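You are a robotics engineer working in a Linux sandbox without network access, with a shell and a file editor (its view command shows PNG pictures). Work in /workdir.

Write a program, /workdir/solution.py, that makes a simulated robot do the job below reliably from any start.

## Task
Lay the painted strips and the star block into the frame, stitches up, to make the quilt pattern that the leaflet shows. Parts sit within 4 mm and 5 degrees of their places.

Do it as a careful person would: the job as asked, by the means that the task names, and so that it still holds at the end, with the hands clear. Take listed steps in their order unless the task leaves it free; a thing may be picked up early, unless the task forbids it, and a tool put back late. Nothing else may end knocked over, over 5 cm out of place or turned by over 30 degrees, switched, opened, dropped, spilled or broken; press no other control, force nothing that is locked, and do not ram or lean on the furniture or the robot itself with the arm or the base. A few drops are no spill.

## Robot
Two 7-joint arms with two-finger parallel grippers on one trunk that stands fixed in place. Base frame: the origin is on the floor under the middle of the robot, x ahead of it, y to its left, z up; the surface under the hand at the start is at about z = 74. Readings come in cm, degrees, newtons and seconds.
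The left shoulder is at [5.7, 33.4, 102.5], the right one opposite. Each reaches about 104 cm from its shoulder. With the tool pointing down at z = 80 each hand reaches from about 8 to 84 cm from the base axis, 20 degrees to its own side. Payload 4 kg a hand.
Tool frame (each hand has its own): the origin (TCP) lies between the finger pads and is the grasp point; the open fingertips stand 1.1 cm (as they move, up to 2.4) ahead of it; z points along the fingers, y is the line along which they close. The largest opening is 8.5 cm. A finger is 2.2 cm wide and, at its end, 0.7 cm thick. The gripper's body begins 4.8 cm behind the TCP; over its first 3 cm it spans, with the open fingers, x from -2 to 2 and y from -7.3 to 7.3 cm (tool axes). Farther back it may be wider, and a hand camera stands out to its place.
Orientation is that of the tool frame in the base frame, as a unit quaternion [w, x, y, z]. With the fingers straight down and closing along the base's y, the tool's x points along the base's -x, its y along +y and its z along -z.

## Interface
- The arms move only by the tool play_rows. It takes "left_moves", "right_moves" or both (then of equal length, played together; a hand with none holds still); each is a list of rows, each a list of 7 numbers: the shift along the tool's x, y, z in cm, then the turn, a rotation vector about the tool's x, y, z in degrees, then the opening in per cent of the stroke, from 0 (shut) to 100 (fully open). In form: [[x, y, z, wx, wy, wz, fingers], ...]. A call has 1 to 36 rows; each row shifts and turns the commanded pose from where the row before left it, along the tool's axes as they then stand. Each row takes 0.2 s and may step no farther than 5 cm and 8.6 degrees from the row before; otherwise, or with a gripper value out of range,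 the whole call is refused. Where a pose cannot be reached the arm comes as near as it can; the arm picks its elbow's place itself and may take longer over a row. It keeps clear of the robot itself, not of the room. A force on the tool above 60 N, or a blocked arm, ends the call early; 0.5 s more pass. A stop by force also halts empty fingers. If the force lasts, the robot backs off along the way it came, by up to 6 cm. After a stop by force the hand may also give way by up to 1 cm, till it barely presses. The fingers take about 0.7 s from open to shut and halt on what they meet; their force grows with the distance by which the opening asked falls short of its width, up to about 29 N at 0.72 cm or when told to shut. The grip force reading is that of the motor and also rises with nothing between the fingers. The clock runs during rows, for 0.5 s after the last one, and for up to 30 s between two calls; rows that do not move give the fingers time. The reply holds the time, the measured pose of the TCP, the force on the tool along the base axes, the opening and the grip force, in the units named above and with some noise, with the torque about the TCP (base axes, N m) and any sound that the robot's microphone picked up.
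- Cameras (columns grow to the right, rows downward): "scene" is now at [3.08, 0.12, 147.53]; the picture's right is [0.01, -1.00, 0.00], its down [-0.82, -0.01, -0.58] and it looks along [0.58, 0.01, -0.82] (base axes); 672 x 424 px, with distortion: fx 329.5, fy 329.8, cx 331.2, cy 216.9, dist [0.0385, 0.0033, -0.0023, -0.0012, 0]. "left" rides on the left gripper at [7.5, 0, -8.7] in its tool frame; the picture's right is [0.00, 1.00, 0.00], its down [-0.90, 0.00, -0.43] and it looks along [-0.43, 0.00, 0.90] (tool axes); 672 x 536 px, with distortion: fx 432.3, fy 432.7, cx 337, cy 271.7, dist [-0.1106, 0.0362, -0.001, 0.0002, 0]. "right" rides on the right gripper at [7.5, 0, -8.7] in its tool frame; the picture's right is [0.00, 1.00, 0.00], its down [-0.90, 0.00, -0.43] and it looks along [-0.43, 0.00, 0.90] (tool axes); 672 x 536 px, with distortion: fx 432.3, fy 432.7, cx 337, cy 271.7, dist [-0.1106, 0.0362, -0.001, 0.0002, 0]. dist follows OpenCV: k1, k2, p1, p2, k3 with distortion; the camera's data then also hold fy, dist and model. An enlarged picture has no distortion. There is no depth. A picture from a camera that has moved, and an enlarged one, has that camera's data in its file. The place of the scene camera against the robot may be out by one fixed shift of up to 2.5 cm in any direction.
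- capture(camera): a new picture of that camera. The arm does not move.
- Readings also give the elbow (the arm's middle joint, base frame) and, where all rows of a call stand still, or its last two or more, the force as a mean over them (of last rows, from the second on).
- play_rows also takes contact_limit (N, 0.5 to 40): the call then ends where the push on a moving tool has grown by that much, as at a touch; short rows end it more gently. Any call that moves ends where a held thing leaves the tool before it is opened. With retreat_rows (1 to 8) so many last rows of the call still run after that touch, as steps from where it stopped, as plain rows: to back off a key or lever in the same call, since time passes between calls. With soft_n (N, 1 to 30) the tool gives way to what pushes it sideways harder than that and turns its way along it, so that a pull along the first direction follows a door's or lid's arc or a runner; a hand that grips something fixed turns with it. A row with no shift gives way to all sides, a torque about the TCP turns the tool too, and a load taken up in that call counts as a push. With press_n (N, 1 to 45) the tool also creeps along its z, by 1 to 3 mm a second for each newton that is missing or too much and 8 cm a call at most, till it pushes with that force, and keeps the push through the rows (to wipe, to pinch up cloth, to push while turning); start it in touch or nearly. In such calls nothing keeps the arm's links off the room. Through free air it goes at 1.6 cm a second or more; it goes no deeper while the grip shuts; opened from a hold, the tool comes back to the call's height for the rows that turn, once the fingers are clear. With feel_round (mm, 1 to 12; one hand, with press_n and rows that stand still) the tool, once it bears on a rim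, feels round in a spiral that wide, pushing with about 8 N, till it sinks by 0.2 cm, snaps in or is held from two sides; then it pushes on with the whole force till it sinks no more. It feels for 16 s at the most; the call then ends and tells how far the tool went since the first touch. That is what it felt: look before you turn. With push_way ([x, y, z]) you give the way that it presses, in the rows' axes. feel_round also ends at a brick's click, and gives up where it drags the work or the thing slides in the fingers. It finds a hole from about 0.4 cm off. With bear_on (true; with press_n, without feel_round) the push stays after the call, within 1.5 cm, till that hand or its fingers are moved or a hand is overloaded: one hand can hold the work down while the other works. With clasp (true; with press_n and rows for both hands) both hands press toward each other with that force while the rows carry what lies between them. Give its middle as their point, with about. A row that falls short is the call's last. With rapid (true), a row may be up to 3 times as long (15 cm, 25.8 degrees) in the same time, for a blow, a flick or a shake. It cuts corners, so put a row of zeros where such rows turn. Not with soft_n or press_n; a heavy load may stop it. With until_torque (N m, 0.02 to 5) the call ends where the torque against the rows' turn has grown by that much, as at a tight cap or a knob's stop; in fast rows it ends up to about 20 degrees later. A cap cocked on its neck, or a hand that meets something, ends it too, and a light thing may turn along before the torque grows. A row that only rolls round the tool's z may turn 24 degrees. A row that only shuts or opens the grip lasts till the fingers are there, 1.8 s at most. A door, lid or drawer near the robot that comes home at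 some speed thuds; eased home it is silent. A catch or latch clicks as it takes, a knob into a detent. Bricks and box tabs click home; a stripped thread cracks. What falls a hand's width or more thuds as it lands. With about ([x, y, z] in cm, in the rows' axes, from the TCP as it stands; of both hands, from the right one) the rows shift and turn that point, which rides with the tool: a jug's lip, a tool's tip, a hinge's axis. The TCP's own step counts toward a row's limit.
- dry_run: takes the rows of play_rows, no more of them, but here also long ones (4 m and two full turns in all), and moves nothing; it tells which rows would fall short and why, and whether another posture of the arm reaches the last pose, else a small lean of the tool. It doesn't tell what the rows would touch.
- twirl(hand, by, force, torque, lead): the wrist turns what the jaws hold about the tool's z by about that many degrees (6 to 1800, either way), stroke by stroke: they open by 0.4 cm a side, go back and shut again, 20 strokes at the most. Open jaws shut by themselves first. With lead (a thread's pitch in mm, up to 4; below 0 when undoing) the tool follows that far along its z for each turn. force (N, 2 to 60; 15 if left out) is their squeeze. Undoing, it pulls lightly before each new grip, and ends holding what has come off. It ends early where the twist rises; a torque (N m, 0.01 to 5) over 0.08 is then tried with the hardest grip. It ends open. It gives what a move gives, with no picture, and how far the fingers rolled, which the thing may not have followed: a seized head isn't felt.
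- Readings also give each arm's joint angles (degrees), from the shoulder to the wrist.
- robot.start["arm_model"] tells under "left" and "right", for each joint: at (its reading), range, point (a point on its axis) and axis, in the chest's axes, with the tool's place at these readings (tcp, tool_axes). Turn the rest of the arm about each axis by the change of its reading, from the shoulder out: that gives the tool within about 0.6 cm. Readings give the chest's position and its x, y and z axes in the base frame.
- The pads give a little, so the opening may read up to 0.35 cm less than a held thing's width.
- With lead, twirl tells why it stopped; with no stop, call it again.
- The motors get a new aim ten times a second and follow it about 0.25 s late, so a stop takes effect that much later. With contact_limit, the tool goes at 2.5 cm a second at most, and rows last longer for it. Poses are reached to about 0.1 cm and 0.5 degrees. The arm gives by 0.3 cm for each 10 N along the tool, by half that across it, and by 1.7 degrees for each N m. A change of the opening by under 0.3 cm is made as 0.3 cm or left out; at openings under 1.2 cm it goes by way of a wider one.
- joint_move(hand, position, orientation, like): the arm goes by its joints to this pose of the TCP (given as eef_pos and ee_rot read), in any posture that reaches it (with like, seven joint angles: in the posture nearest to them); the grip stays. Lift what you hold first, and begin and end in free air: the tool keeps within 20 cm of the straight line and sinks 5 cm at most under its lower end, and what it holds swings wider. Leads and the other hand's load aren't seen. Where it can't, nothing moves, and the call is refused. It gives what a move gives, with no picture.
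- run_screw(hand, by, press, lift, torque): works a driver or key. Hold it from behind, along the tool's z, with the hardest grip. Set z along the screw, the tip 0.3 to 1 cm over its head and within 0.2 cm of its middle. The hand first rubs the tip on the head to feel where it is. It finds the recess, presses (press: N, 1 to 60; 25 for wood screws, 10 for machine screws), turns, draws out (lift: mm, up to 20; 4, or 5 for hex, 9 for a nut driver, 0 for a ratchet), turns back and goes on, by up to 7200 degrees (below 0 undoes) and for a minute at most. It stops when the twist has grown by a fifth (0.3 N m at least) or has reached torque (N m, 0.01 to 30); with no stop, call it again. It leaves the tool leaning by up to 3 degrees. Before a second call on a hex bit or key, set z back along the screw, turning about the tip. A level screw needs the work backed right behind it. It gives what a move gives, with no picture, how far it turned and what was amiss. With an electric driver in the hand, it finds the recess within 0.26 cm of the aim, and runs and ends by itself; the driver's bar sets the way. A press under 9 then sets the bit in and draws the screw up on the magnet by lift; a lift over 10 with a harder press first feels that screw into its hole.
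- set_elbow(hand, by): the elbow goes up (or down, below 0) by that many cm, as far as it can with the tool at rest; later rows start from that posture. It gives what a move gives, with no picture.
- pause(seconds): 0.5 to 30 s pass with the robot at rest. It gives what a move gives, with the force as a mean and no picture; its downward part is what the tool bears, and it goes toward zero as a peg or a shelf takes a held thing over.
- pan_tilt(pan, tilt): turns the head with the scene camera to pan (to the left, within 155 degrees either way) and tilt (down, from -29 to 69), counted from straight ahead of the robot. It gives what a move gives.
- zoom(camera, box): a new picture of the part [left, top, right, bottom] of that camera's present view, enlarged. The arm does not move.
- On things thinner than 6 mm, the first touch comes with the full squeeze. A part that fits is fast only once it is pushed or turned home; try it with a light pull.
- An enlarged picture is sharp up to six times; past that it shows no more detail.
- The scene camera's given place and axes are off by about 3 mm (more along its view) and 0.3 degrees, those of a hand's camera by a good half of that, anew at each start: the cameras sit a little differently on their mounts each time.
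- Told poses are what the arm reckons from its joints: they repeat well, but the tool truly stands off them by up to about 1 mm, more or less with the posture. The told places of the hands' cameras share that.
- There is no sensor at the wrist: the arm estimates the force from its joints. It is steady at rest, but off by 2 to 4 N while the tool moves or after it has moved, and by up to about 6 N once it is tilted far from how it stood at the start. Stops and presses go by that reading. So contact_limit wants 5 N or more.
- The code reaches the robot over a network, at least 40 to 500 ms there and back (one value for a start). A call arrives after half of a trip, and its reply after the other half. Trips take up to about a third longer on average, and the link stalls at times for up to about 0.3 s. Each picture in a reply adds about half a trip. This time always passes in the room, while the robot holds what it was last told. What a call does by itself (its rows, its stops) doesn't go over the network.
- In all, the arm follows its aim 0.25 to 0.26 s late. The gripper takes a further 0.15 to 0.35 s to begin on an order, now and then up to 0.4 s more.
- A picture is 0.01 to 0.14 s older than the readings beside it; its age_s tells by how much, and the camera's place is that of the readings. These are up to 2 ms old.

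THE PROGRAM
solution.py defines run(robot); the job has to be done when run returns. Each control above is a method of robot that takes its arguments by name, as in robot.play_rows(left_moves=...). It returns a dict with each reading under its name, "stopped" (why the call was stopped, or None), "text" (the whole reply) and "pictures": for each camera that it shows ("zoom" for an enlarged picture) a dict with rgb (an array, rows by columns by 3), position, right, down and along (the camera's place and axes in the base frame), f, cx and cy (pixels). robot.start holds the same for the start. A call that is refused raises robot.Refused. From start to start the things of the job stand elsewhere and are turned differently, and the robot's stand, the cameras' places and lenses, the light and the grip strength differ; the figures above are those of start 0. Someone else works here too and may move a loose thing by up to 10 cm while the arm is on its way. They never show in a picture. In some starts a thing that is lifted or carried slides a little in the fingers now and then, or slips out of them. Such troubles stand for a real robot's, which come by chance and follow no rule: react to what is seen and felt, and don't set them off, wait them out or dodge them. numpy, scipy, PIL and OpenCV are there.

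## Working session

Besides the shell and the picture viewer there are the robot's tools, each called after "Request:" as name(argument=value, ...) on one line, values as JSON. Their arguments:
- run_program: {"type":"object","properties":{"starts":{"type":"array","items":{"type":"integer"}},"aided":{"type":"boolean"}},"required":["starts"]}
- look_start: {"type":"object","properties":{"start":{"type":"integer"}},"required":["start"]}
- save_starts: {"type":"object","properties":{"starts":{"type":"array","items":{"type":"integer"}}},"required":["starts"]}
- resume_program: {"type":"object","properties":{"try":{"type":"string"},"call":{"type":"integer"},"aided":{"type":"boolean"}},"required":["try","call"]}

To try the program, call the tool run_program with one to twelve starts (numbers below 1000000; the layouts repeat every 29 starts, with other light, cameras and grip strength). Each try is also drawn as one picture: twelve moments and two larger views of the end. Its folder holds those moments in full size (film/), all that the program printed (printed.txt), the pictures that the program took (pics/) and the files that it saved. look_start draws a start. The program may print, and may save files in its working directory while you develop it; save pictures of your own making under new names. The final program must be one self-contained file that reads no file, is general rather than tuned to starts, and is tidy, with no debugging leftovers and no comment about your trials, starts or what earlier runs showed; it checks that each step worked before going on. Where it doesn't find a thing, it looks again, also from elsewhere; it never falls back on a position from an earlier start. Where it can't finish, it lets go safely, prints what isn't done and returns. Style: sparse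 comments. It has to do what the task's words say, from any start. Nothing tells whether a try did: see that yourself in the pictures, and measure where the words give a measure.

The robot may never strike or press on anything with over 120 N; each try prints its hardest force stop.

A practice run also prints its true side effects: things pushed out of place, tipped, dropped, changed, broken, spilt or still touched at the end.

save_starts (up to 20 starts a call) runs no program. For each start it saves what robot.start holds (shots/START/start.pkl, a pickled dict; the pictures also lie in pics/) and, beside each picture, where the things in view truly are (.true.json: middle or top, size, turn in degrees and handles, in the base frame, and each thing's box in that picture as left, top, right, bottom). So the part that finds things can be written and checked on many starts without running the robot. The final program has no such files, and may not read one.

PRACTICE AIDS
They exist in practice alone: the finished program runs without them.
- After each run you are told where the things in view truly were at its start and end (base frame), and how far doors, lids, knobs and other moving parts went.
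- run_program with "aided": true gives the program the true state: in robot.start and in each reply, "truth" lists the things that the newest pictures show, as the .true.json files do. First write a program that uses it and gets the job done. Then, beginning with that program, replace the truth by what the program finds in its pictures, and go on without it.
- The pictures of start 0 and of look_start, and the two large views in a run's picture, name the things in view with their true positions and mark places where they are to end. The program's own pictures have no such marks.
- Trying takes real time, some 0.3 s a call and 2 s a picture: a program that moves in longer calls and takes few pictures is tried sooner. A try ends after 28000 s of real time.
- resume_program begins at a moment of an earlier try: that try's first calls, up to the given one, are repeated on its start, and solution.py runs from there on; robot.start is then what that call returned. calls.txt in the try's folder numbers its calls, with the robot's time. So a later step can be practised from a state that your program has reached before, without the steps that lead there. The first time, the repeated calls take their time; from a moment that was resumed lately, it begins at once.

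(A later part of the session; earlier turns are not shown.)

```bash
cd /workdir && cat src/e_bench.py src/f_plan.py
```

```text
class Bench:
    """What is known of the work place. The leaflet's top is the frame's far side."""

    def __init__(self, frame, board, standing, rng):
        self.frame, self.board, self.standing, self.rng = frame, board, standing, rng
        self.floor, self.table = frame[2, 3], board.pose[2, 3] - BOARD / 2
        self.parts, self.laid = log_cabin(), []

    def level(self, point):
        """The height of the bare surface under a point."""
        if np.abs(carry(inverse(self.frame), point)[:2]).max() < FRAME_OUTER:
            return self.floor
        return self.table + BOARD * (np.abs(carry(inverse(self.board.pose), point)[:2]) < self.board.half[:2]).all()

    def others(self, *parts):
        return [part for part in self.parts if part not in parts and part.pose is not None]

    def loose(self):
        return [part for part in self.parts if part not in self.laid]

    def loose_but(self, part):
        return [other for other in self.others(part) if other not in self.laid]

    def rim(self):
        bar = rigid(((FRAME_OUTER + FRAME_INNER) / 2, 0, (FRAME_RIM - FRAME_BASE) / 2))
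        size = (FRAME_OUTER - FRAME_INNER, 2 * FRAME_OUTER, FRAME_RIM + FRAME_BASE)
        return [Box(size, self.frame @ spin(z=90 * k) @ bar) for k in range(4)]

    def fixtures(self):
        cleats = [Box((2 * FRAME_OUTER + 2.8, 8.4, FRAME_BASE), self.frame @ spin(z=yaw) @ rigid(-UP * FRAME_BASE / 2)) for yaw in (0, 90)]
        base = Box((2 * FRAME_INNER, 2 * FRAME_INNER, FRAME_BASE), self.frame @ rigid(-UP * FRAME_BASE / 2))
        return [Box((400, 400, 40), rigid(UP * (self.table - 20))), self.board, base, *cleats, *self.rim(), *self.standing]

    def obstacles(self, *without):
        return self.fixtures() + self.others(*without)

    def place_of(self, part):
        left, right, bottom, top = part.cells
        middle = (CELL * ((bottom + top) / 2 - 5), CELL * (5 - (left + right) / 2), part.half[2])
        return self.frame @ rigid(middle) @ spin(z=90 * (right - left > top - bottom))

    def slot(self, part):
        """The pose for the part amid its neighbours as they lie, and the shift that then closes it up to them."""
        place, shift, push = self.place_of(part), np.zeros(3), np.zeros(3)
        walls = self.rim() + [other for other in self.laid if other is not part]
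        points = carry(inverse(place), np.vstack([box.skin(0.6) for box in walls]))
        for axis in (0, 1):
            beside = points[np.abs(points[:, 1 - axis]) < part.half[1 - axis] - 0.5, axis]
            low, high = beside[beside < 0].max() + part.half[axis], beside[beside > 0].min() - part.half[axis]
            if high - low < 1.0:
                shift[axis] = (low + high) / 2
            else:
                wall, way = (low, -1) if -low < high else (high, 1)
                shift[axis] = wall - way * SIDE_GAP
                push[axis] = way * min(way * wall + 0.04, 0.2) - shift[axis]
        return place @ rigid(shift), place[:3, :3] @ push

    def misfit(self, part, pose):
        """How far the part is off its place: (sideways, up, turned)."""
        place = self.place_of(part)
        turned = wrap(heading(pose[:3, 0]) - heading(place[:3, 0]), 90 if part.half[0] == part.half[1] else 180)
        top = carry(pose, np.array(list(itertools.product((-1, 1), (-1, 1), (1,)))) * part.half)[:, 2]
        return np.linalg.norm(pose[:2, 3] - place[:2, 3]), np.abs(top - self.floor - 2 * part.half[2]).max(), abs(turned)

    def settle(self, part):
        """Puts a measured pose right down on the surface, where it nearly rests on it."""
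        corners = part.corners()
        low = corners[np.argsort(corners[:, 2])[:4]]
        if np.abs(low[:, 2] - self.level(part.pose[:3, 3])).max() < 0.28:
            part.pose = lying(part, levelled(part.pose), self.level(part.pose[:3, 3]))
        elif abs(low[0, 2] - self.level(low[0])) < 0.3:
            part.pose = lying(part, part.pose, self.level(low[0]))

    def near(self, part, pose):
        return [other for other in self.others(part) if other.distance(part.at(pose).skin(2.0)).min() < 4]

    def search(self, parts, views, area, propped=False):
        """Looks for parts of one paint in an area, and sets their poses; None for those that it doesn't find."""
        for part in parts:
            part.pose = None
        alike, found = [other for other in self.others() if other.paint == parts[0].paint], []
        height = 2 * parts[0].half[2]
        levels = self.table + np.array([1.7, height, height + BOARD] + [height + 2.5, height + 4] * propped)
        for seed in seeds(parts[-1], views, levels, area, alike + self.standing, len(parts) + 3):
            shown, hidden = best_views(views, parts[0].at(seed), 4), self.near(parts[0], seed)
            rests = [self.level(seed[:3, 3])]
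            if propped:
                rests += [rests[0] + rise for rise in (0.6, 1.8, 3.0)]
            if shown:
                found.append([identify(part, shown, seed, rests, self.rng, hidden) for part in parts])
        best = missing = [(LEAST_SCORE, None, False)] * len(parts)
        for choice in itertools.permutations(found + [missing] * len(parts), len(parts)):
            results = [row[k] for k, row in enumerate(choice)]
            boxes = [part.at(pose) for part, (_, pose, _) in zip(parts, results) if pose is not None]
            pairs = list(itertools.combinations(boxes, 2)) + list(itertools.product(boxes, self.others()))
            if sum(r[0] for r in results) > sum(r[0] for r in best) and all(a.distance(b.skin(1.0)).min() > -0.5 for a, b in pairs):
                best = results
        for part, (_, pose, marked) in zip(parts, best):
            part.pose, part.marked = pose, marked
            if pose is not None:
                self.settle(part)

    def search_all(self, views):
        x, y = self.frame[:2, 3]
        area = (x - 40, x + 32, y - 60, y + 60)
        for part in self.loose():
            part.pose = None
        for paint in PAINT:
            parts = [part for part in self.loose() if part.paint == paint]
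            for propped in (False, True):
                if any(part.pose is None for part in parts):
                    self.search(parts, views, area, propped)
            for view in views:
                view.paints.clear()

    def read_frame(self, views, hidden=()):
        """Fits the frame with all that lies in it, each part with a little freedom of its own."""
        sides = {heading(carry(inverse(self.frame), part.pose[:3, 3])) for part in self.laid if part in self.parts[:4]}
        bare = [k for k in range(4) if all(abs(wrap(side - 90 * k)) > 45 for side in sides)]
        count, total = 6 + 3 * len(self.laid), np.zeros(6 + 3 * len(self.laid))
        spread = np.r_[0.3, 0.3, 0.01, 0.02, 0.02, 1.0, np.tile([0.03, 0.03, 0.15], len(self.laid))]
        for reach in (0.35, 0.18, 0.1):
            blocks = []
            for view in views:
                rows, offset, weight, _ = constraints(view, frame_lines(bare), self.frame, reach, [*self.others(), *hidden])
                blocks.append(np.c_[rows, np.zeros((len(rows), count - 6)), offset, 0.5 * weight])
                for k, part in enumerate(self.laid):
                    rows, offset, weight, _ = constraints(view, outline_lines(part, top_only=True), part.pose, reach,
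                                                          [*self.near(part, part.pose), *hidden])
                    own = np.zeros((len(rows), count - 6))
                    own[:, 3 * k:3 * k + 3] = rows[:, [0, 1, 5]]
                    blocks.append(np.c_[rows @ as_step_of(self.frame, part.pose), own, offset, 0.5 * weight])
            block = np.vstack(blocks)
            step = solve(block[:, :count], block[:, count], block[:, count + 1], -total, spread, reach)
            total += step
            moved = self.frame @ rigid((*step[:2], 0)) @ spin(z=step[5])
            for part, (x, y, yaw) in zip(self.laid, step[6:].reshape(-1, 3)):
                part.pose = moved @ inverse(self.frame) @ part.pose @ rigid((x, y, 0)) @ spin(z=yaw)
            self.frame = moved


BODY = [Box((7.8, 12.8, 6.0), rigid((0, 0, -10.8))), Box((9.4, 9.4, 20.0), rigid((0, 0, -23.0))),
        Box((7.0, 9.5, 5.5), rigid((6.8, 0, -10.4)))]


@functools.lru_cache(None)
def tool_points(gap):
    fingers = [box.skin(0.55 if box.half[0] < 1.2 else 1.3) for box in finger_boxes(gap)]
    return np.vstack(fingers + [box.skin(2.4) for box in BODY])


def clearance(poses, points, boxes, cap=2.0):
    """The least distance, up to the cap, between the boxes and the points as they ride on these poses."""
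    cloud = np.vstack([carry(pose, points) for pose in poses])
    for box in boxes:
        corners = box.corners()
        near = cloud[cloud[:, 2] < corners[:, 2].max() + cap]
        near = near[((near > corners.min(0) - cap) & (near < corners.max(0) + cap)).all(1)]
        if len(near):
            cap = min(cap, box.distance(near).min())
        if cap < 0:
            break
    return cap


class Grasp:
    """A way to hold a part: `tool` is the tool's pose in the part's axes."""

    def __init__(self, part, down, across, offset, pitch, depth, roll=0.0):
        self.width = 2 * abs(across @ part.half)
        axes = rigid(rotation=np.stack([np.cross(across, down), across, down], 1))
        tip = rigid((offset, 0, depth - abs(down @ part.half))) @ spin(y=pitch)
        self.tool = backed(axes @ tip, fingertip(self.width))
        self.swing = spin(x=roll)
        self.opening = self.width + 0.9 + 2.5 * abs(np.sin(np.radians(roll)))
        self.cost = 0.25 * abs(offset) + 0.1 * abs(pitch) + 0.25 * abs(roll)

    def on(self, pose):
        tip = rigid((0, 0, fingertip(self.width)))
        return pose @ self.tool @ tip @ self.swing @ inverse(tip)


def sides_of(part):
    """The part's axis that points down now, and those across which the fingers can close."""
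    axis = np.abs(part.pose[2, :3]).argmax()
    across = [sign * np.eye(3)[k] for k in range(3) for sign in (1, -1) if k != axis and part.half[k] < 3.7]
    return -np.sign(part.pose[2, axis]) * np.eye(3)[axis], across


def offsets_along(half):
    most = max(half - 1.5, 0)
    return np.linspace(-most, most, 2 * int(np.ceil(most / 1.2)) + 1)


def laying_grasps(part):
    """Shallow grasps from the stitched face that leave the nearer end in the camera's view."""
    down, sides = sides_of(part)
    for across, pitch in itertools.product(sides, (0, -5, 5, -10, 10, -15, 15, -20, 20)):
        if np.isclose(abs(across @ part.half), part.half[1]):
            for offset in offsets_along(part.half[0]):
                grasp = Grasp(part, down, across, offset, pitch, GRIP_DEPTH - 0.35 * abs(np.sin(np.radians(pitch))))
                ends = carry(inverse(grasp.tool @ CAMERA), part.corners())
                if (ends[:, 1] / ends[:, 2]).min() > -0.5:
                    yield grasp


def deep_grasps(part, pitches, rolls=(0,), offsets=None):
    down, sides = sides_of(part)
    for across, pitch, roll in itertools.product(sides, pitches, rolls):
        slant = 1.1 * abs(np.sin(np.radians(pitch))) + 1.7 * abs(np.sin(np.radians(roll)))
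        depth = min(1.5, 2 * abs(down @ part.half) - 0.35) - slant
        for offset in offsets or offsets_along(abs(np.cross(across, down) @ part.half)):
            if depth > 0.25:
                yield Grasp(part, down, across, offset, pitch, depth, roll)


def turned_alike(part, pose):
    """The poses that look the same as this one."""
    return [pose @ spin(z=yaw) for yaw in range(0, 360, 90 if part.half[0] == part.half[1] else 180)]


def seated(bench, part, hold, pose, width):
    """The tool pose that holds the part at this pose, raised till the fingers clear the neighbours."""
    tool, walls = pose @ inverse(hold), bench.rim() + [other for other in bench.laid if other is not part]
    for rise in np.arange(0.03, 0.75, 0.04):
        if clearance([shifted(tool, UP * rise)], tool_points(round(width + 0.5, 1)), walls, 0.2) > 0.1:
            return shifted(tool, UP * rise), rise
    return None, None


def laying_pose(bench, hand, part, hold, width, slot):
    """Of the ways round in which a held part fits its slot, the one that the hand does best; with its cost."""
    options = []
    for pose in turned_alike(part, slot):
        tool = pose @ inverse(hold)
        if in_reach(hand, tool) and in_reach(hand, shifted(tool, UP * (2 * part.half[2] + 0.5))):
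            cost = 0.5 * max(stretch(hand, tool) - 69, 0) + 0.03 * max(abs(attitude(hand, tool)[2] - 20) - 120, 0)
            options.append((cost, pose))
    for cost, pose in sorted(options, key=lambda option: option[0]):
        tool, rise = seated(bench, part, hold, pose, width)
        if tool is not None and clearance([tool], tool_points(round(width, 1)), bench.standing + bench.loose_but(part), 0.3) > 0.2:
            return cost + 2 * rise, pose
    return None, None


def taking_cost(bench, hand, part, grasp, ignore=()):
    """What speaks against taking the part so; None if it can't be done."""
    tool = grasp.on(part.pose)
    if lean_of(tool) > 50 or not (in_reach(hand, tool) and in_reach(hand, backed(tool, APPROACH), -0.4)):
        return None
    poses, points = [backed(tool, by) for by in (0, 1.5, APPROACH)], tool_points(round(grasp.opening, 1))
    room = clearance(poses, points, bench.others(part, *ignore) + bench.standing, 0.7)
    if room < 0.08 or clearance(poses[:1], points, bench.fixtures(), 0.2) < 0.08:
        return None
    across = max(-SIDE[hand] * tool[1, 3], 0)
    return grasp.cost + 6 * (0.7 - room) + 0.3 * max(stretch(hand, tool) - 69, 0) + 0.08 * across + 0.03 * lean_of(tool)


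def ranked(bench, part, grasps, ignore=()):
    """The hands and grasps that can take the part, the best first."""
    options = [(taking_cost(bench, hand, part, grasp, ignore), hand, grasp) for grasp in grasps for hand in HANDS]
    return sorted((option for option in options if option[0] is not None), key=lambda option: option[0])


def plan_laying(bench, part):
    """The best hand and grasp that take the part straight to its place, or None."""
    best, least, (slot, _) = None, np.inf, bench.slot(part)
    for cost, hand, grasp in ranked(bench, part, laying_grasps(part)):
        if cost >= least:
            break
        more, _ = laying_pose(bench, hand, part, inverse(grasp.tool), grasp.width, slot)
        if more is not None and cost + more < least:
            best, least = (hand, grasp), cost + more
    return best


def resting_pose(bench, hand, part, hold, width, now):
    """A tool pose that sets the held part down in the open, with its stitches up if the hand can lean so far; or None."""
    edge = bench.board.corners()[:, 0].min()
    spots = itertools.product(edge + np.array([-4, -8, -12, -16, 4, 9]), bench.frame[1, 3] + np.arange(-32, 33, 4))
    spots = sorted(spots, key=lambda spot: np.hypot(spot[0] - 42, 0.5 * (spot[1] - 12 * SIDE[hand])) + bench.rng.uniform(0, 4))
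    upward = UP if hold[2, 2] < -0.5 else -np.eye(3)[np.abs(hold[2, :3]).argmax()] * np.sign(hold[2, np.abs(hold[2, :3]).argmax()])
    flat = rigid(rotation=Rotation.align_vectors([UP], [upward])[0].as_matrix())
    yaws = sorted(range(0, 360, 30), key=lambda yaw: np.linalg.norm(twist(now, spin(z=yaw) @ flat @ inverse(hold))[3:]))
    around, skin = bench.others(part) + bench.rim() + bench.standing, part.at(np.eye(4)).skin(0.9)
    for room, (x, y), yaw in itertools.product((3.5, 2.0), spots, yaws):
        pose = rigid((x, y, 0)) @ spin(z=yaw) @ flat
        pose = lying(part, pose, bench.level(pose[:3, 3] + UP * bench.table))
        tool = pose @ inverse(hold)
        if not in_reach(hand, tool, 3) or clearance([pose], skin, around, room) < room:
            continue
        even = {bench.level(corner) for corner in Box(2 * part.half + 3, pose).corners()}
        if len(even) == 1 and clearance([tool, backed(tool, 4)], tool_points(round(width + 0.9, 1)), bench.obstacles(part), 0.3) > 0.15:
            return tool
    return None
```

```bash
cd /workdir && cat src/g_job.py; cat dev/x_log.py dev/mk.sh dev/build.sh dev/show.py
```

```text
class Job:
    def __init__(self, robot):
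        self.robot, self.bench, self.rng = robot, None, np.random.default_rng(0)
        self.arms = {hand: Arm(robot, hand) for hand in HANDS}
        self.last_seen = {}

    # Moving about

    def obstacles(self, arm):
        other = self.arms[HANDS[arm.hand == HANDS[0]]]
        return [box.at(other.pose @ box.pose) for box in BODY] + (self.bench.obstacles(arm.part) if self.bench else [])

    def outline(self, arm, gap=0.0):
        points = tool_points(round(max(arm.gap, gap), 1))
        return np.vstack([points, arm.part.at(arm.hold).skin(1.0)]) if arm.part else points

    def travel(self, arm, goal, gap=None):
        """Goes to the goal by the lowest way that keeps clear of things."""
        points, boxes, ways = self.outline(arm, gap or 0.0), self.obstacles(arm), []
        need = min(1.0, clearance([arm.pose, goal], points, boxes) - 0.1)
        for rise, back in ((None, 0), (0, 0), (2, 0), (5, 0), (9, 0), (4, 7), (10, 14), (16, 22)):
            top = max(arm.pose[2, 3], goal[2, 3]) + (rise or 0)
            way = [shifted(end, (-back, 0, top - end[2, 3])) for end in (arm.pose, goal) if rise is not None] + [goal]
            ways.append((clearance(arm.route(way, 2.0), points, boxes, 1.0), way))
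            if ways[-1][0] >= need:
                break
        arm.go(*max(ways, key=lambda option: option[0])[1], gap=gap)
        if np.linalg.norm(twist(arm.pose, goal) / (1, 1, 1, 3, 3, 3)) > 0.7:
            arm.go(goal)
        if np.linalg.norm(twist(arm.pose, goal) / (1, 1, 1, 3, 3, 3)) > 1.5:
            raise Trouble(f"the {arm.hand} arm fell short")

    def lift(self, arm):
        """Straight up, till the fingers and their load are above all parts."""
        top = max([part.corners()[:, 2].max() for part in self.bench.others(arm.part)] + [self.bench.floor + 1])
        rise = top + 1.1 - carry(arm.pose, self.outline(arm))[:, 2].min()
        if rise > 0.1:
            arm.go(shifted(arm.pose, UP * min(rise, 1.0)), shifted(arm.pose, UP * rise), speed=1.6, rest=0)

    def park(self, arm):
        spot = np.array([36.0, 42.0 * SIDE[arm.hand], 102.0])
        if np.linalg.norm(arm.pose[:3, 3] - spot) > 3:
            self.travel(arm, pointing_down(spot, 0), STROKE)

    def use(self, hand):
        self.park(self.arms[HANDS[hand == HANDS[0]]])
        return self.arms[hand]

    # Looking

    def gaze(self, arm, target, side, distance, slant=27.0):
        """A view of the target from the given side, as far as the arm and the room allow."""
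        options, boxes, heading_now = [], self.obstacles(arm), attitude(arm.hand, arm.pose)[1]
        for less, more, yaw in itertools.product((0, 8, 16, 27, 40), (0, 5), range(0, 360, 30)):
            angle = np.radians(slant - less)
            pose = looking(target + (distance + more) * (np.cos(angle) * UP + np.sin(angle) * side), target, yaw)
            if in_reach(arm.hand, pose, 1.0) and stretch(arm.hand, pose) > REACH[0] + 6:
                options.append((3 * less + 2 * more + 0.4 * lean_of(pose) + 0.15 * abs(attitude(arm.hand, pose)[1] - heading_now), pose))
        for _, pose in sorted(options, key=lambda option: option[0]):
            if clearance([pose], tool_points(STROKE), boxes) >= 2.0:
                self.travel(arm, pose, STROKE)
                return arm.look()
        raise Trouble("no place to look from")

    def look_round(self, arm, target, side, distance, slant=27.0):
        """Views from two opposite sides, the nearer first."""
        side = unit(side * (1, 1, 0))
        side *= 1 if side @ ((arm.pose @ CAMERA)[:3, 3] - target) > 0 else -1
        return [self.gaze(arm, target, sign * side, distance, slant) for sign in (1, -1)]

    def arm_near(self, point):
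        """The arm for this point: the one at work if it is well placed, else the one on that side."""
        busy = min(self.arms.values(), key=lambda arm: np.linalg.norm(arm.pose[:3, 3] - point))
        if SIDE[busy.hand] * point[1] > -8 and abs(busy.pose[1, 3]) < 38:
            return self.use(busy.hand)
        return self.use(HANDS[int(point[1] < 0)])

    def spot_frame(self):
        for pan, tilt in ((None, None), (0, 50), (30, 55), (-30, 55), (0, 35)):
            if pan is not None:
                self.robot.pan_tilt(pan=pan, tilt=tilt)
            picture = self.robot.capture(camera="scene")["pictures"]["scene"]
            frame = find_frame(View(picture, colour_cast(picture), np.eye(4)), TABLE_GUESS + BOARD + FRAME_BASE, (20, 100, -60, 60))
            if frame is not None:
                return frame
        raise Trouble("the frame was not found")

    def measure_frame(self, arm, frame):
        """Measures the frame, and with it this hand's camera, from four sides and by a touch on its floor."""
        views, outward = [], heading(frame[:3, 3] - SHOULDER[arm.hand])
        for roll, height in ((0, 19), (-90, 9), (90, 9), (170, 19)):
            middle = frame[:3, 3]
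            self.travel(arm, leaned_in(arm.hand, pointing_down(middle + UP * height, outward - SIDE[arm.hand] * roll), middle))
            views.append(arm.look())
            if len(views) == 1:
                frame = find_frame(views[0], middle[2], (middle[0] - 22, middle[0] + 22, middle[1] - 22, middle[1] + 22))
                if frame is None:
                    raise Trouble("the frame was not seen from near")
                frame, _ = fit_pose(views, frame_lines(), frame, (2, 2, 2, 0.1, 0.1, 5), (1.0, 0.6, 0.3, 0.15))
        behind = frame[:3, 3] + (26, 0, 13)
        self.travel(arm, leaned_in(arm.hand, looking(frame[:3, 3] + (-10, 13 * SIDE[arm.hand], 36), behind, 180), frame[:3, 3]))
        views.append(arm.look())
        spot = frame[:3, 3] + unit((SHOULDER[arm.hand] - frame[:3, 3]) * (1, 1, 0)) * 5
        self.travel(arm, pointing_down(spot + UP * 10, outward - SIDE[arm.hand] * 90), 2.0)
        arm.go(shifted(arm.pose, -UP * 6))
        touched = arm.move(shifted(arm.pose, -UP * 3.2), speed=0.2, contact_limit=6)
        floor = arm.pose[2, 3] - fingertip(arm.gap)
        arm.go(shifted(arm.pose, UP * 8))
        if not touched or abs(floor - frame[2, 3]) > 1.0:
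            raise Trouble("the frame's floor was not felt where it was seen")
        frame, arm.mount = calibrate(views[:4], frame, floor)
        views[4].pose = views[4].told @ arm.mount
        return frame, views

    def overview(self, arm, frame):
        """Views from above of this hand's half of the table."""
        views = []
        for ahead, aside in ((-23, 14), (-8, 14), (7, 14), (7, 38), (-8, 38), (-23, 38)):
            target = frame[:3, 3] + (ahead, aside * SIDE[arm.hand], 0)
            self.travel(arm, leaned_in(arm.hand, looking(target + UP * 37, target, 0), target), STROKE)
            views.append(arm.look(balance=not views))
        return views

    def survey(self):
        for arm in self.arms.values():
            self.park(arm)
        frame, floors, around, above = self.spot_frame(), [], [], []
        for hand in HANDS:
            frame, views = self.measure_frame(self.use(hand), frame)
            floors.append(frame[2, 3])
            around += views[3:]
            above += self.overview(self.arms[hand], frame)
        frame = rigid((*frame[:2, 3], np.mean(floors))) @ spin(z=heading(frame[:3, 0]))
        board = find_board(above, frame)
        standing = find_leaflet(around + above, board, self.rng) + find_clutter(above, frame, board)
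        self.bench = Bench(frame, board, standing, self.rng)
        self.bench.search_all(above)

    def survey_again(self):
        self.bench.search_all([view for hand in HANDS for view in self.overview(self.use(hand), self.bench.frame)])

    def search_near(self, part, views, point, radius):
        """Looks for the part round a point; a loose one of the same paint is told from it by its length."""
        area = (point[0] - radius, point[0] + radius, point[1] - radius, point[1] + radius)
        alike = [other for other in self.bench.loose() if other.paint == part.paint and (other is part or other.pose is None)]
        for propped in (False, True):
            self.bench.search(alike, views, area, propped)
            if part.pose is not None:
                return True
        return False

    def hunt(self, part):
        """Finds a part that isn't where it was: first round there, then anywhere."""
        point = self.last_seen.pop(part, None)
        if point is not None:
            point = np.r_[point[:2], self.bench.floor]
            if self.search_near(part, self.look_round(self.arm_near(point), point, np.array([0, 1.0, 0]), 36, 14), point, 22):
                return
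        self.survey_again()
        if part.pose is None:
            raise Trouble(f"the {part.name} was not found")

    def lose(self, part, point):
        self.last_seen[part], part.pose = point.copy(), None

    def inspect(self, part):
        """Measures the part from near, and sees which face bears the stitches."""
        for _ in range(3):
            if part.pose is None:
                self.hunt(part)
            pose, target = part.pose, part.pose[:3, 3]
            arm, hidden = self.arm_near(target), self.bench.near(part, pose)
            side = np.cross(UP, pose[:3, 0 if abs(pose[2, 0]) < 0.7 else 1])
            views = self.look_round(arm, target, side, 23, 27 if part.face_up() else 33)
            score, pose, marked = judge(part, views, search_pose(part, views, pose, spread_of(pose, 0.2, 0.15, 2, 1.5), self.rng), hidden)
            if score > LEAST_SCORE and not marked:
                views += self.look_round(arm, target, np.cross(UP, side), 23, 33)
                seed = rigid(target) @ spin(z=heading(side) + 90)
                other = identify(part, views, seed, [self.bench.level(target)], self.rng, hidden)
                score, pose, marked = max(other, judge(part, views, pose, hidden), key=lambda result: result[0])
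            if score > LEAST_SCORE + 0.1:
                part.pose = pose
                self.bench.settle(part)
                return
            if not self.search_near(part, views, target, 15):
                self.lose(part, target)
        raise Trouble(f"the {part.name} was not made out")

    def check_hold(self, arm):
        """Looks at how the part sits in the fingers. Returns the view."""
        view, part = arm.look(), arm.part
        if abs(arm.gap - arm.width) > 0.6:
            raise Trouble(f"the {part.name} slipped out")
        across = np.abs(arm.hold[1, :3]) > 0.7
        along = np.abs(arm.hold[0, :3]) == np.abs(arm.hold[0, :3]).max()
        loose = np.r_[np.where(across, 0.04, np.where(along, 0.5, 0.12)), np.where(across, 2.0, 0.3)]
        lines, results = outline_lines(part, stitched=arm.hold[2, 2] < -0.5), []
        for scale in (0, 1, 2.5, 4):
            pose = arm.pose @ arm.hold
            if scale:
                pose = search_pose(part, [view], pose, loose * np.r_[np.where(across, 1, scale), np.where(across, scale, 1)], self.rng, 8)
            pose, support = fit_pose([view], lines, pose, loose, (0.25, 0.12, 0.06))
            results.append((support + likeness(part, [view], pose), pose))
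            if results[-1][0] > 1.55:
                break
        arm.hold = inverse(arm.pose) @ max(results, key=lambda result: result[0])[1]
        return view

    # Handling

    def close_on(self, arm, part, grasp, pose):
        tool = grasp.on(pose)
        arm.go(backed(tool, 2.2), speed=1.5, gap=grasp.opening)
        arm.move(tool, speed=0.45, contact_limit=8)
        if twist(arm.pose, tool)[2] > 0.25:
            raise Trouble(f"the fingers met something above the {part.name}")
        arm.trim(tool, 0.08, 1)
        arm.grip(0)
        if abs(arm.gap - grasp.width) > 0.45 + 0.2 * (grasp.opening - grasp.width - 0.9):
            arm.grip(grasp.opening)
            raise Trouble(f"the fingers missed the {part.name}")
        arm.part, arm.hold, arm.width = part, inverse(grasp.tool), grasp.width

    def pick(self, part, hand, grasp):
        arm = self.use(hand)
        self.travel(arm, backed(grasp.on(part.pose), APPROACH), grasp.opening)
        view = arm.look()
        pose, support = fit_pose([view], outline_lines(part, part.face_up()), part.pose, spread_of(part.pose, 0.15, 0.02, 1, 0.2),
                                 hidden=self.bench.near(part, part.pose))
        if support < 0.35 or likeness(part, [view], pose) < 0.4:
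            raise Trouble(f"the {part.name} is not where it was")
        self.close_on(arm, part, grasp, pose)
        self.lift(arm)
        return arm

    def release(self, arm):
        part = arm.part
        part.pose = arm.pose @ arm.hold
        arm.grip(arm.width + 0.8)
        arm.part = None
        arm.go(backed(arm.pose, 2.0), speed=1.0, rest=0)

    def set_down(self, arm):
        part = arm.part
        self.check_hold(arm)
        tool = resting_pose(self.bench, arm.hand, part, arm.hold, arm.width, arm.pose)
        if tool is None:
            raise Trouble(f"no room to set the {part.name} down")
        self.travel(arm, shifted(tool, UP * 2.5))
        arm.move(shifted(tool, UP * 0.08), speed=0.4, contact_limit=7)
        self.release(arm)
        self.bench.settle(part)
        self.lift(arm)

    def set_aside(self, part, depth=0):
        """Moves the part into the open, or else what keeps the fingers from it."""
        grasps = list(deep_grasps(part, range(-40, 41, 10), (0, -9, 9, -18, 18, -26, 26)))
        options = ranked(self.bench, part, [grasp for grasp in grasps if grasp.cost < 3]) or ranked(self.bench, part, grasps)
        if options:
            self.set_down(self.pick(part, *options[0][1:]))
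            return
        for other in sorted(self.bench.near(part, part.pose), key=lambda other: other in self.bench.laid) * (depth < 2):
            if ranked(self.bench, part, grasps[::3], [other]):
                if other in self.bench.laid:
                    self.bench.laid.remove(other)
                self.inspect(other)
                self.set_aside(other, depth + 1)
                return
        raise Trouble(f"the {part.name} can't be gripped")

    def tip_up(self, part):
        """Stands a short part up by leaning the hand one way to take it and the other way to set it down."""
        grasps = [grasp for grasp in deep_grasps(part, (-45, -40, -35, 35, 40, 45), offsets=(-0.5, 0, 0.5)) if grasp.tool[2, 2] < -0.5]
        for _, hand, grasp in ranked(self.bench, part, grasps):
            if resting_pose(self.bench, hand, part, inverse(grasp.tool), grasp.width, grasp.on(part.pose)) is not None:
                self.set_down(self.pick(part, hand, grasp))
                return True
        return False

    def hand_over(self, part):
        """Rolls the part a quarter turn by passing it from one leaning hand to the other."""
        down, _ = sides_of(part)
        apart = np.clip(part.half[0] - 1.2, 1.5, max(2.2, part.half[0] - 6))
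        grasps = deep_grasps(part, (0, -10, 10), offsets=[apart + more for more in (0, 1.2, 2.4) if apart + more < part.half[0]])
        options = ranked(self.bench, part, [grasp for grasp in grasps if abs(grasp.tool[0, 0]) > 0.7])
        if not options:
            return False
        giver = self.pick(part, *options[0][1:])
        taker, side = self.arms[HANDS[giver.hand == HANDS[0]]], SIDE[giver.hand]
        face = UP if down[2] == 0 else np.eye(3)[1]
        turn = Rotation.align_vectors([(0, -side, -1), (0, -side, 1)], [down, face])[0].as_matrix()
        meeting = rigid((max(self.bench.board.corners()[:, 0].min() - 9, 38), 0, self.bench.table + 9), turn)
        self.travel(giver, meeting @ inverse(giver.hold))
        self.check_hold(giver)
        grasp = min((Grasp(part, -face, sign * down, apart, 0, 1.0) for sign in (1, -1)), key=lambda g: g.tool[:3, 0] @ giver.hold[0, :3])
        part.pose = giver.pose @ giver.hold
        self.travel(taker, backed(grasp.on(part.pose), 12), grasp.opening + 0.5)
        taker.go(backed(grasp.on(part.pose), APPROACH), speed=2.5)
        self.close_on(taker, part, grasp, part.pose)
        giver.grip(giver.width + 1.2)
        giver.part = None
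        giver.go(backed(giver.pose, 3), backed(giver.pose, 12), speed=2.5, rest=0)
        self.park(giver)
        self.set_down(taker)
        return True

    def aim(self, arm):
        """The tool pose with the part on its slot, the lowest that the fingers may go, the entry's height and the closing shift."""
        bench, part = self.bench, arm.part
        slot, push = bench.slot(part)
        _, pose = laying_pose(bench, arm.hand, part, arm.hold, arm.width, slot)
        if pose is None or arm.hold[2, 2] > -0.7:
            raise Trouble(f"the {part.name} sits badly in the fingers")
        walls = [box for box in bench.rim() + bench.laid if box.distance(part.at(pose).skin(0.8)).min() < 0.8]
        entry = max(box.corners()[:, 2].max() for box in walls) - bench.floor
        return pose @ inverse(arm.hold), seated(bench, part, arm.hold, pose, arm.width)[0], entry, push

    def insert(self, arm):
        bench, part, bias = self.bench, arm.part, np.zeros(3)
        tool, _, entry, _ = self.aim(arm)
        self.travel(arm, shifted(tool, UP * max(entry + 1.0, min(arm.pose[2, 3] - tool[2, 3], 4))))
        for attempt in range(5):
            arm.go(shifted(tool, UP * (entry + 0.9)), speed=1.5)
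            view = self.check_hold(arm)
            bench.read_frame([view], [part.at(arm.pose @ arm.hold)])
            tool, seat, entry, push = self.aim(arm)
            arm.go(shifted(tool, bias + UP * (entry + 0.25)), speed=0.8)
            arm.trim(shifted(tool, bias + UP * (entry + 0.25)))
            arm.move(shifted(seat, bias), speed=0.25, contact_limit=7)
            self.check_hold(arm)
            pose = arm.pose @ arm.hold
            ends = carry(pose, np.outer((-1, 1), part.half * (1, 0, 0)) - part.half * UP)
            if ends[:, 2].max() - bench.floor < min(seat[2, 3] - tool[2, 3] + 0.3, entry):
                arm.go(shifted(seat, push), speed=0.15)
                self.release(arm)
                self.lift(arm)
                return
            way = unit((ends[0] - ends[1]) * (1, 1, 0))
            tilted = ends[1, 2] - ends[0, 2]
            bias = bias + way * 0.07 * np.sign(tilted) if abs(tilted) > 0.2 else way * 0.08 * (-1) ** attempt - push * 0.6
            arm.go(shifted(arm.pose, UP * (entry + 0.9 + tool[2, 3] - arm.pose[2, 3])), speed=0.8)
        raise Trouble(f"the {part.name} does not go in")

    def verify(self, part):
        bench, place = self.bench, self.bench.place_of(part)
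        middle = (place[:3, 3] + bench.frame[:3, 3]) / 2
        views = self.look_round(self.arm_near(middle), middle, place[:3, 1], 25, 20)
        bench.read_frame(views, [part])
        start = lying(part, levelled(part.pose), bench.floor)
        pose, support = fit_pose(views, outline_lines(part), start, (0.3, 0.3, 0.2, 1, 2, 2), hidden=bench.near(part, start) + bench.rim())
        aside, up, turned = bench.misfit(part, pose)
        if support < 0.45 or aside > 0.33 or up > 0.25 or turned > 3:
            raise Trouble(f"the {part.name} is not in its place")
        part.pose = lying(part, levelled(pose), bench.floor)
        bench.laid.append(part)
        bench.read_frame(views)

    def advance(self, part):
        """One step toward having the part in its place."""
        self.inspect(part)
        if part.face_up():
            plan = plan_laying(self.bench, part)
            if plan:
                self.insert(self.pick(part, *plan))
                self.verify(part)
                return
        elif self.tip_up(part) or (abs(part.pose[2, 0]) < 0.7 and self.hand_over(part)):
            return
        self.set_aside(part)

    def recover(self):
        """Puts down what the hands still hold and lifts them clear."""
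        for arm in self.arms.values():
            if arm.part:
                arm.grip(0)
                if arm.gap < arm.width - 0.6:
                    self.lose(arm.part, arm.pose[:3, 3])
                    arm.part = None
            self.lift(arm)
            if arm.part:
                self.set_down(arm)

    def work(self):
        self.survey()
        failures = 0
        while self.bench.loose() and failures < 8:
            part = self.bench.loose()[0]
            try:
                self.advance(part)
            except Trouble as trouble:
                print(trouble)
                self.recover()
            failures = 0 if part in self.bench.laid else failures + 1
        for arm in self.arms.values():
            self.park(arm)


def run(robot):
    Job(robot).work()


# ---- development harness ----
import time, traceback, pickle, io, sys
LOG=open('log.txt','w',buffering=1); T0=time.time(); STATE={'n':0,'view':None,'t':0}
def log(*a): print('%4d %5.0f'%(STATE['n'],STATE['t']),*a,file=LOG)
_print=print
def fmt(x):
    if isinstance(x,np.ndarray): return (str(np.r_[x[:3,3],Rotation.from_matrix(x[:3,:3]).as_euler('xyz',degrees=True)].round(2)) if x.shape==(4,4) else str(x.round(2)))
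    if isinstance(x,Part): return x.name
    if isinstance(x,Arm): return x.hand
    if isinstance(x,Grasp): return 'G'+fmt(x.tool)
    if isinstance(x,View): return 'V%d'%x.n
    if isinstance(x,(float,np.floating)): return '%.2f'%x
    if isinstance(x,(list,tuple)): return '('+', '.join(fmt(y) for y in x[:6])+')'
    return str(x)[:60]
np.set_printoptions(suppress=True,linewidth=200)
class Spy:
    def __init__(s,r): s.r=r; s.start=r.start; s.Refused=r.Refused
    def __getattr__(s,k):
        def f(**kw):
            rep=getattr(s.r,k)(**kw); STATE['n']+=1; STATE['t']=rep.get('time_s',STATE['t']); STATE['rep']=rep
            if rep.get('stopped'): log('   STOP',rep['stopped'][:110],rep.get('left_wrist_force'),rep.get('right_wrist_force'))
            if k=='play_rows':
                for line in rep['text'].split('\n'):
                    if 'sound' in line or 'heard' in line: log('   SOUND',line[:150])
            return rep
        return f
_look=Arm.look
def look(self,*a,**k):
    v=_look(self,*a,**k); v.n=STATE['n']; STATE['view']=v
    pickle.dump((self.hand,self.cast,self.mount,self.pose,self.gap),open('v%04d.pkl'%v.n,'wb')) if 0 else VIEWS.__setitem__(v.n,(self.hand,self.cast,self.mount,self.pose,self.gap))
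    return v
VIEWS={}; SNAPS=[]; Arm.look=look
def snap(job,tag,views):
    b=job.bench; held={a.part.name:a.pose@a.hold for a in job.arms.values() if a.part}
    SNAPS.append(dict(tag=tag,n=STATE['n'],views=[v.n for v in views],frame=b.frame,parts={p.name:held.get(p.name,p.pose) for p in b.parts},laid=[p.name for p in b.laid],held=list(held)))
def spy(owner,name,after=None,enter=False):
    old=getattr(owner,name) if owner else globals()[name]
    def f(*a,**k):
        args=a[1:] if owner else a
        if enter: log(name,*map(fmt,args))
        r=old(*a,**k)
        if after: after(r,*a,**k)
        return r
    setattr(owner,name,f) if owner else globals().__setitem__(name,f)
for n in ('advance','hunt','survey_again','set_down','set_aside','hand_over','pick','recover'): spy(Job,n,enter=True)
spy(Job,'measure_frame',lambda r,j,arm,f:log('frame',arm.hand,fmt(r[0]),twist(np.eye(4),arm.mount).round(2)))
def after_survey(r,j):
    log('standing',[(b.pose[:3,3].round().tolist(),b.half.round().tolist()) for b in j.bench.standing],'missing',[p.name for p in j.bench.parts if p.pose is None]); STATE['fix']=(j.bench.board.pose,j.bench.board.half,[(b.pose,b.half) for b in j.bench.standing])
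spy(Job,'survey',after_survey)
spy(Job,'inspect',lambda r,j,p:(log('  inspected',fmt(p.pose),STATE.get('judge')),snap(j,'inspect',STATE['round'])))
spy(Job,'look_round',lambda r,*a:STATE.__setitem__('round',r))
spy(None,'judge',lambda r,*a:STATE.__setitem__('judge',(round(r[0],2),bool(r[2]))))
spy(None,'likeness',lambda r,*a:STATE.__setitem__('like',round(r,2)))
spy(None,'fit_pose',lambda r,*a,**k:STATE.__setitem__('fit',(round(r[1],2),twist(a[2],r[0]).round(2))))
spy(Job,'close_on',lambda r,j,arm,p,g,pose:log('  closed gap',arm.gap,'err',twist(g.on(pose),arm.pose).round(2),'fit',*STATE['fit'],'like',STATE['like']))
def after_hold(r,j,arm):
    log('  hold',fmt(arm.hold),'fit',STATE['fit'][0],STATE['like'],'gap',arm.gap,'F',STATE['force']); snap(j,'hold',[r])
spy(Job,'check_hold',after_hold)
_read=Arm.read
def read(self,rep): _read(self,rep); STATE['force']=rep[self.hand+'_wrist_force']
Arm.read=read
def after_aim(r,j,arm):
    b=j.bench; slot,push=b.slot(arm.part); log('  aim slot',twist(b.place_of(arm.part),slot)[:2].round(2),'push',push[:2].round(2),'rise %.2f entry %.1f'%(r[1][2,3]-r[0][2,3],r[2]),'frame',fmt(b.frame)[1:14],round(heading(b.frame[:3,0]),2))
spy(Job,'aim',after_aim)
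spy(Bench,'read_frame',lambda r,b,views,*a:snap(STATE['job'],'frame',views))
_rel=Job.release
def release(self,arm):
    p=arm.pose@arm.hold; log('  release',(inverse(self.bench.place_of(arm.part))@p)[:3,3].round(2),'F',STATE['force']); _rel(self,arm)
Job.release=release
spy(Bench,'misfit',lambda r,b,p,pose:log('  misfit',p.name,fmt(r),(inverse(b.place_of(p))@pose)[:3,3].round(2),'fit',STATE['fit'][0]))
_run=run
_init=Job.__init__
def init(self,robot): _init(self,robot); STATE['job']=self
Job.__init__=init
def print(*a,**k):
    if 'file' in k: _print(*a,**k)
    else: log('!!',*a); STATE.setdefault('said',[]).append(' '.join(map(str,a))[:60])
def run(robot):
    try: _run(Spy(robot))
    except Exception: log(traceback.format_exc()); _print(traceback.format_exc()[-500:])
    b=STATE['job'].bench
    _print('laid',len(b.laid) if b else None,'real %.0f'%(time.time()-T0),STATE.get('said',[])[:6])
    pickle.dump((VIEWS,SNAPS,STATE.get('fix')),open('dbg.pkl','wb'))
#!/bin/bash
cd /workdir; dev/build.sh; cat dev/core.py $1 > solution.py; python3 -m pyflakes solution.py 2>/dev/null | head; python3 -c "import ast;ast.parse(open('solution.py').read())"
#!/bin/bash
cd /workdir; cat src/[a-z]_*.py > dev/core.py
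# usage: show.py RUN_DIR n [n ...]  : overlays of the snaps whose view is n
from sv import *
from t_loc import draw
import sys
def getview(d,VIEWS,n):
    h,cast,mount,tool,gap=VIEWS[n]; f=sorted([x for x in glob.glob(f'{d}/pics/*t.png') if '/000_' not in x],key=lambda x:int(x.split('/')[-1].split('_')[0]))[list(VIEWS).index(n)]
    v=C.View(load(f),cast,mount,tool,gap); v.n=n; return v
def getrun(r):
    d='/workdir/runs/'+r.replace('_','_start'); return (d,*pickle.load(open(d+'/dbg.pkl','rb')))
if __name__=='__main__':
    d,VIEWS,SNAPS,fix=getrun(sys.argv[1]); P={p.name:p for p in C.log_cabin()}; ims=[]
    for n in sys.argv[2:]:
        raw=n.endswith('r'); n=int(n.rstrip('r')); n=min(VIEWS,key=lambda k:abs(k-n))
        v=getview(d,VIEWS,n); im=np.ascontiguousarray((255*(v.rgb[...,::-1]/255)**.8).astype('u1')); ss=[s for s in SNAPS if n in s['views']]
        if not raw:
            cs,_=cv2.findContours((v.free<.5).astype('u1'),cv2.RETR_LIST,cv2.CHAIN_APPROX_SIMPLE); cv2.drawContours(im,cs,-1,(255,255,0),1)
            for s in ss[-1:]:
                for k,pose in s['parts'].items():
                    if pose is None or np.linalg.norm(pose[:3,3]-v.eye)>30: continue
                    if k in s['laid']:
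                        c=v.project(C.carry(pose,np.array([[1,1,1],[1,-1,1],[-1,-1,1],[-1,1,1]])*P[k].half)); cv2.polylines(im,[(c*16).astype(np.int32)],True,(0,255,0),1,cv2.LINE_AA,4)
                    else: draw(im,v,P[k].at(pose),(255,0,255))
        cv2.putText(im,str(n),(5,20),0,.7,(0,255,255),2); ims.append(im)
    mont(ims,min(3,len(ims)),None if len(ims)<=3 else (560,447))
```

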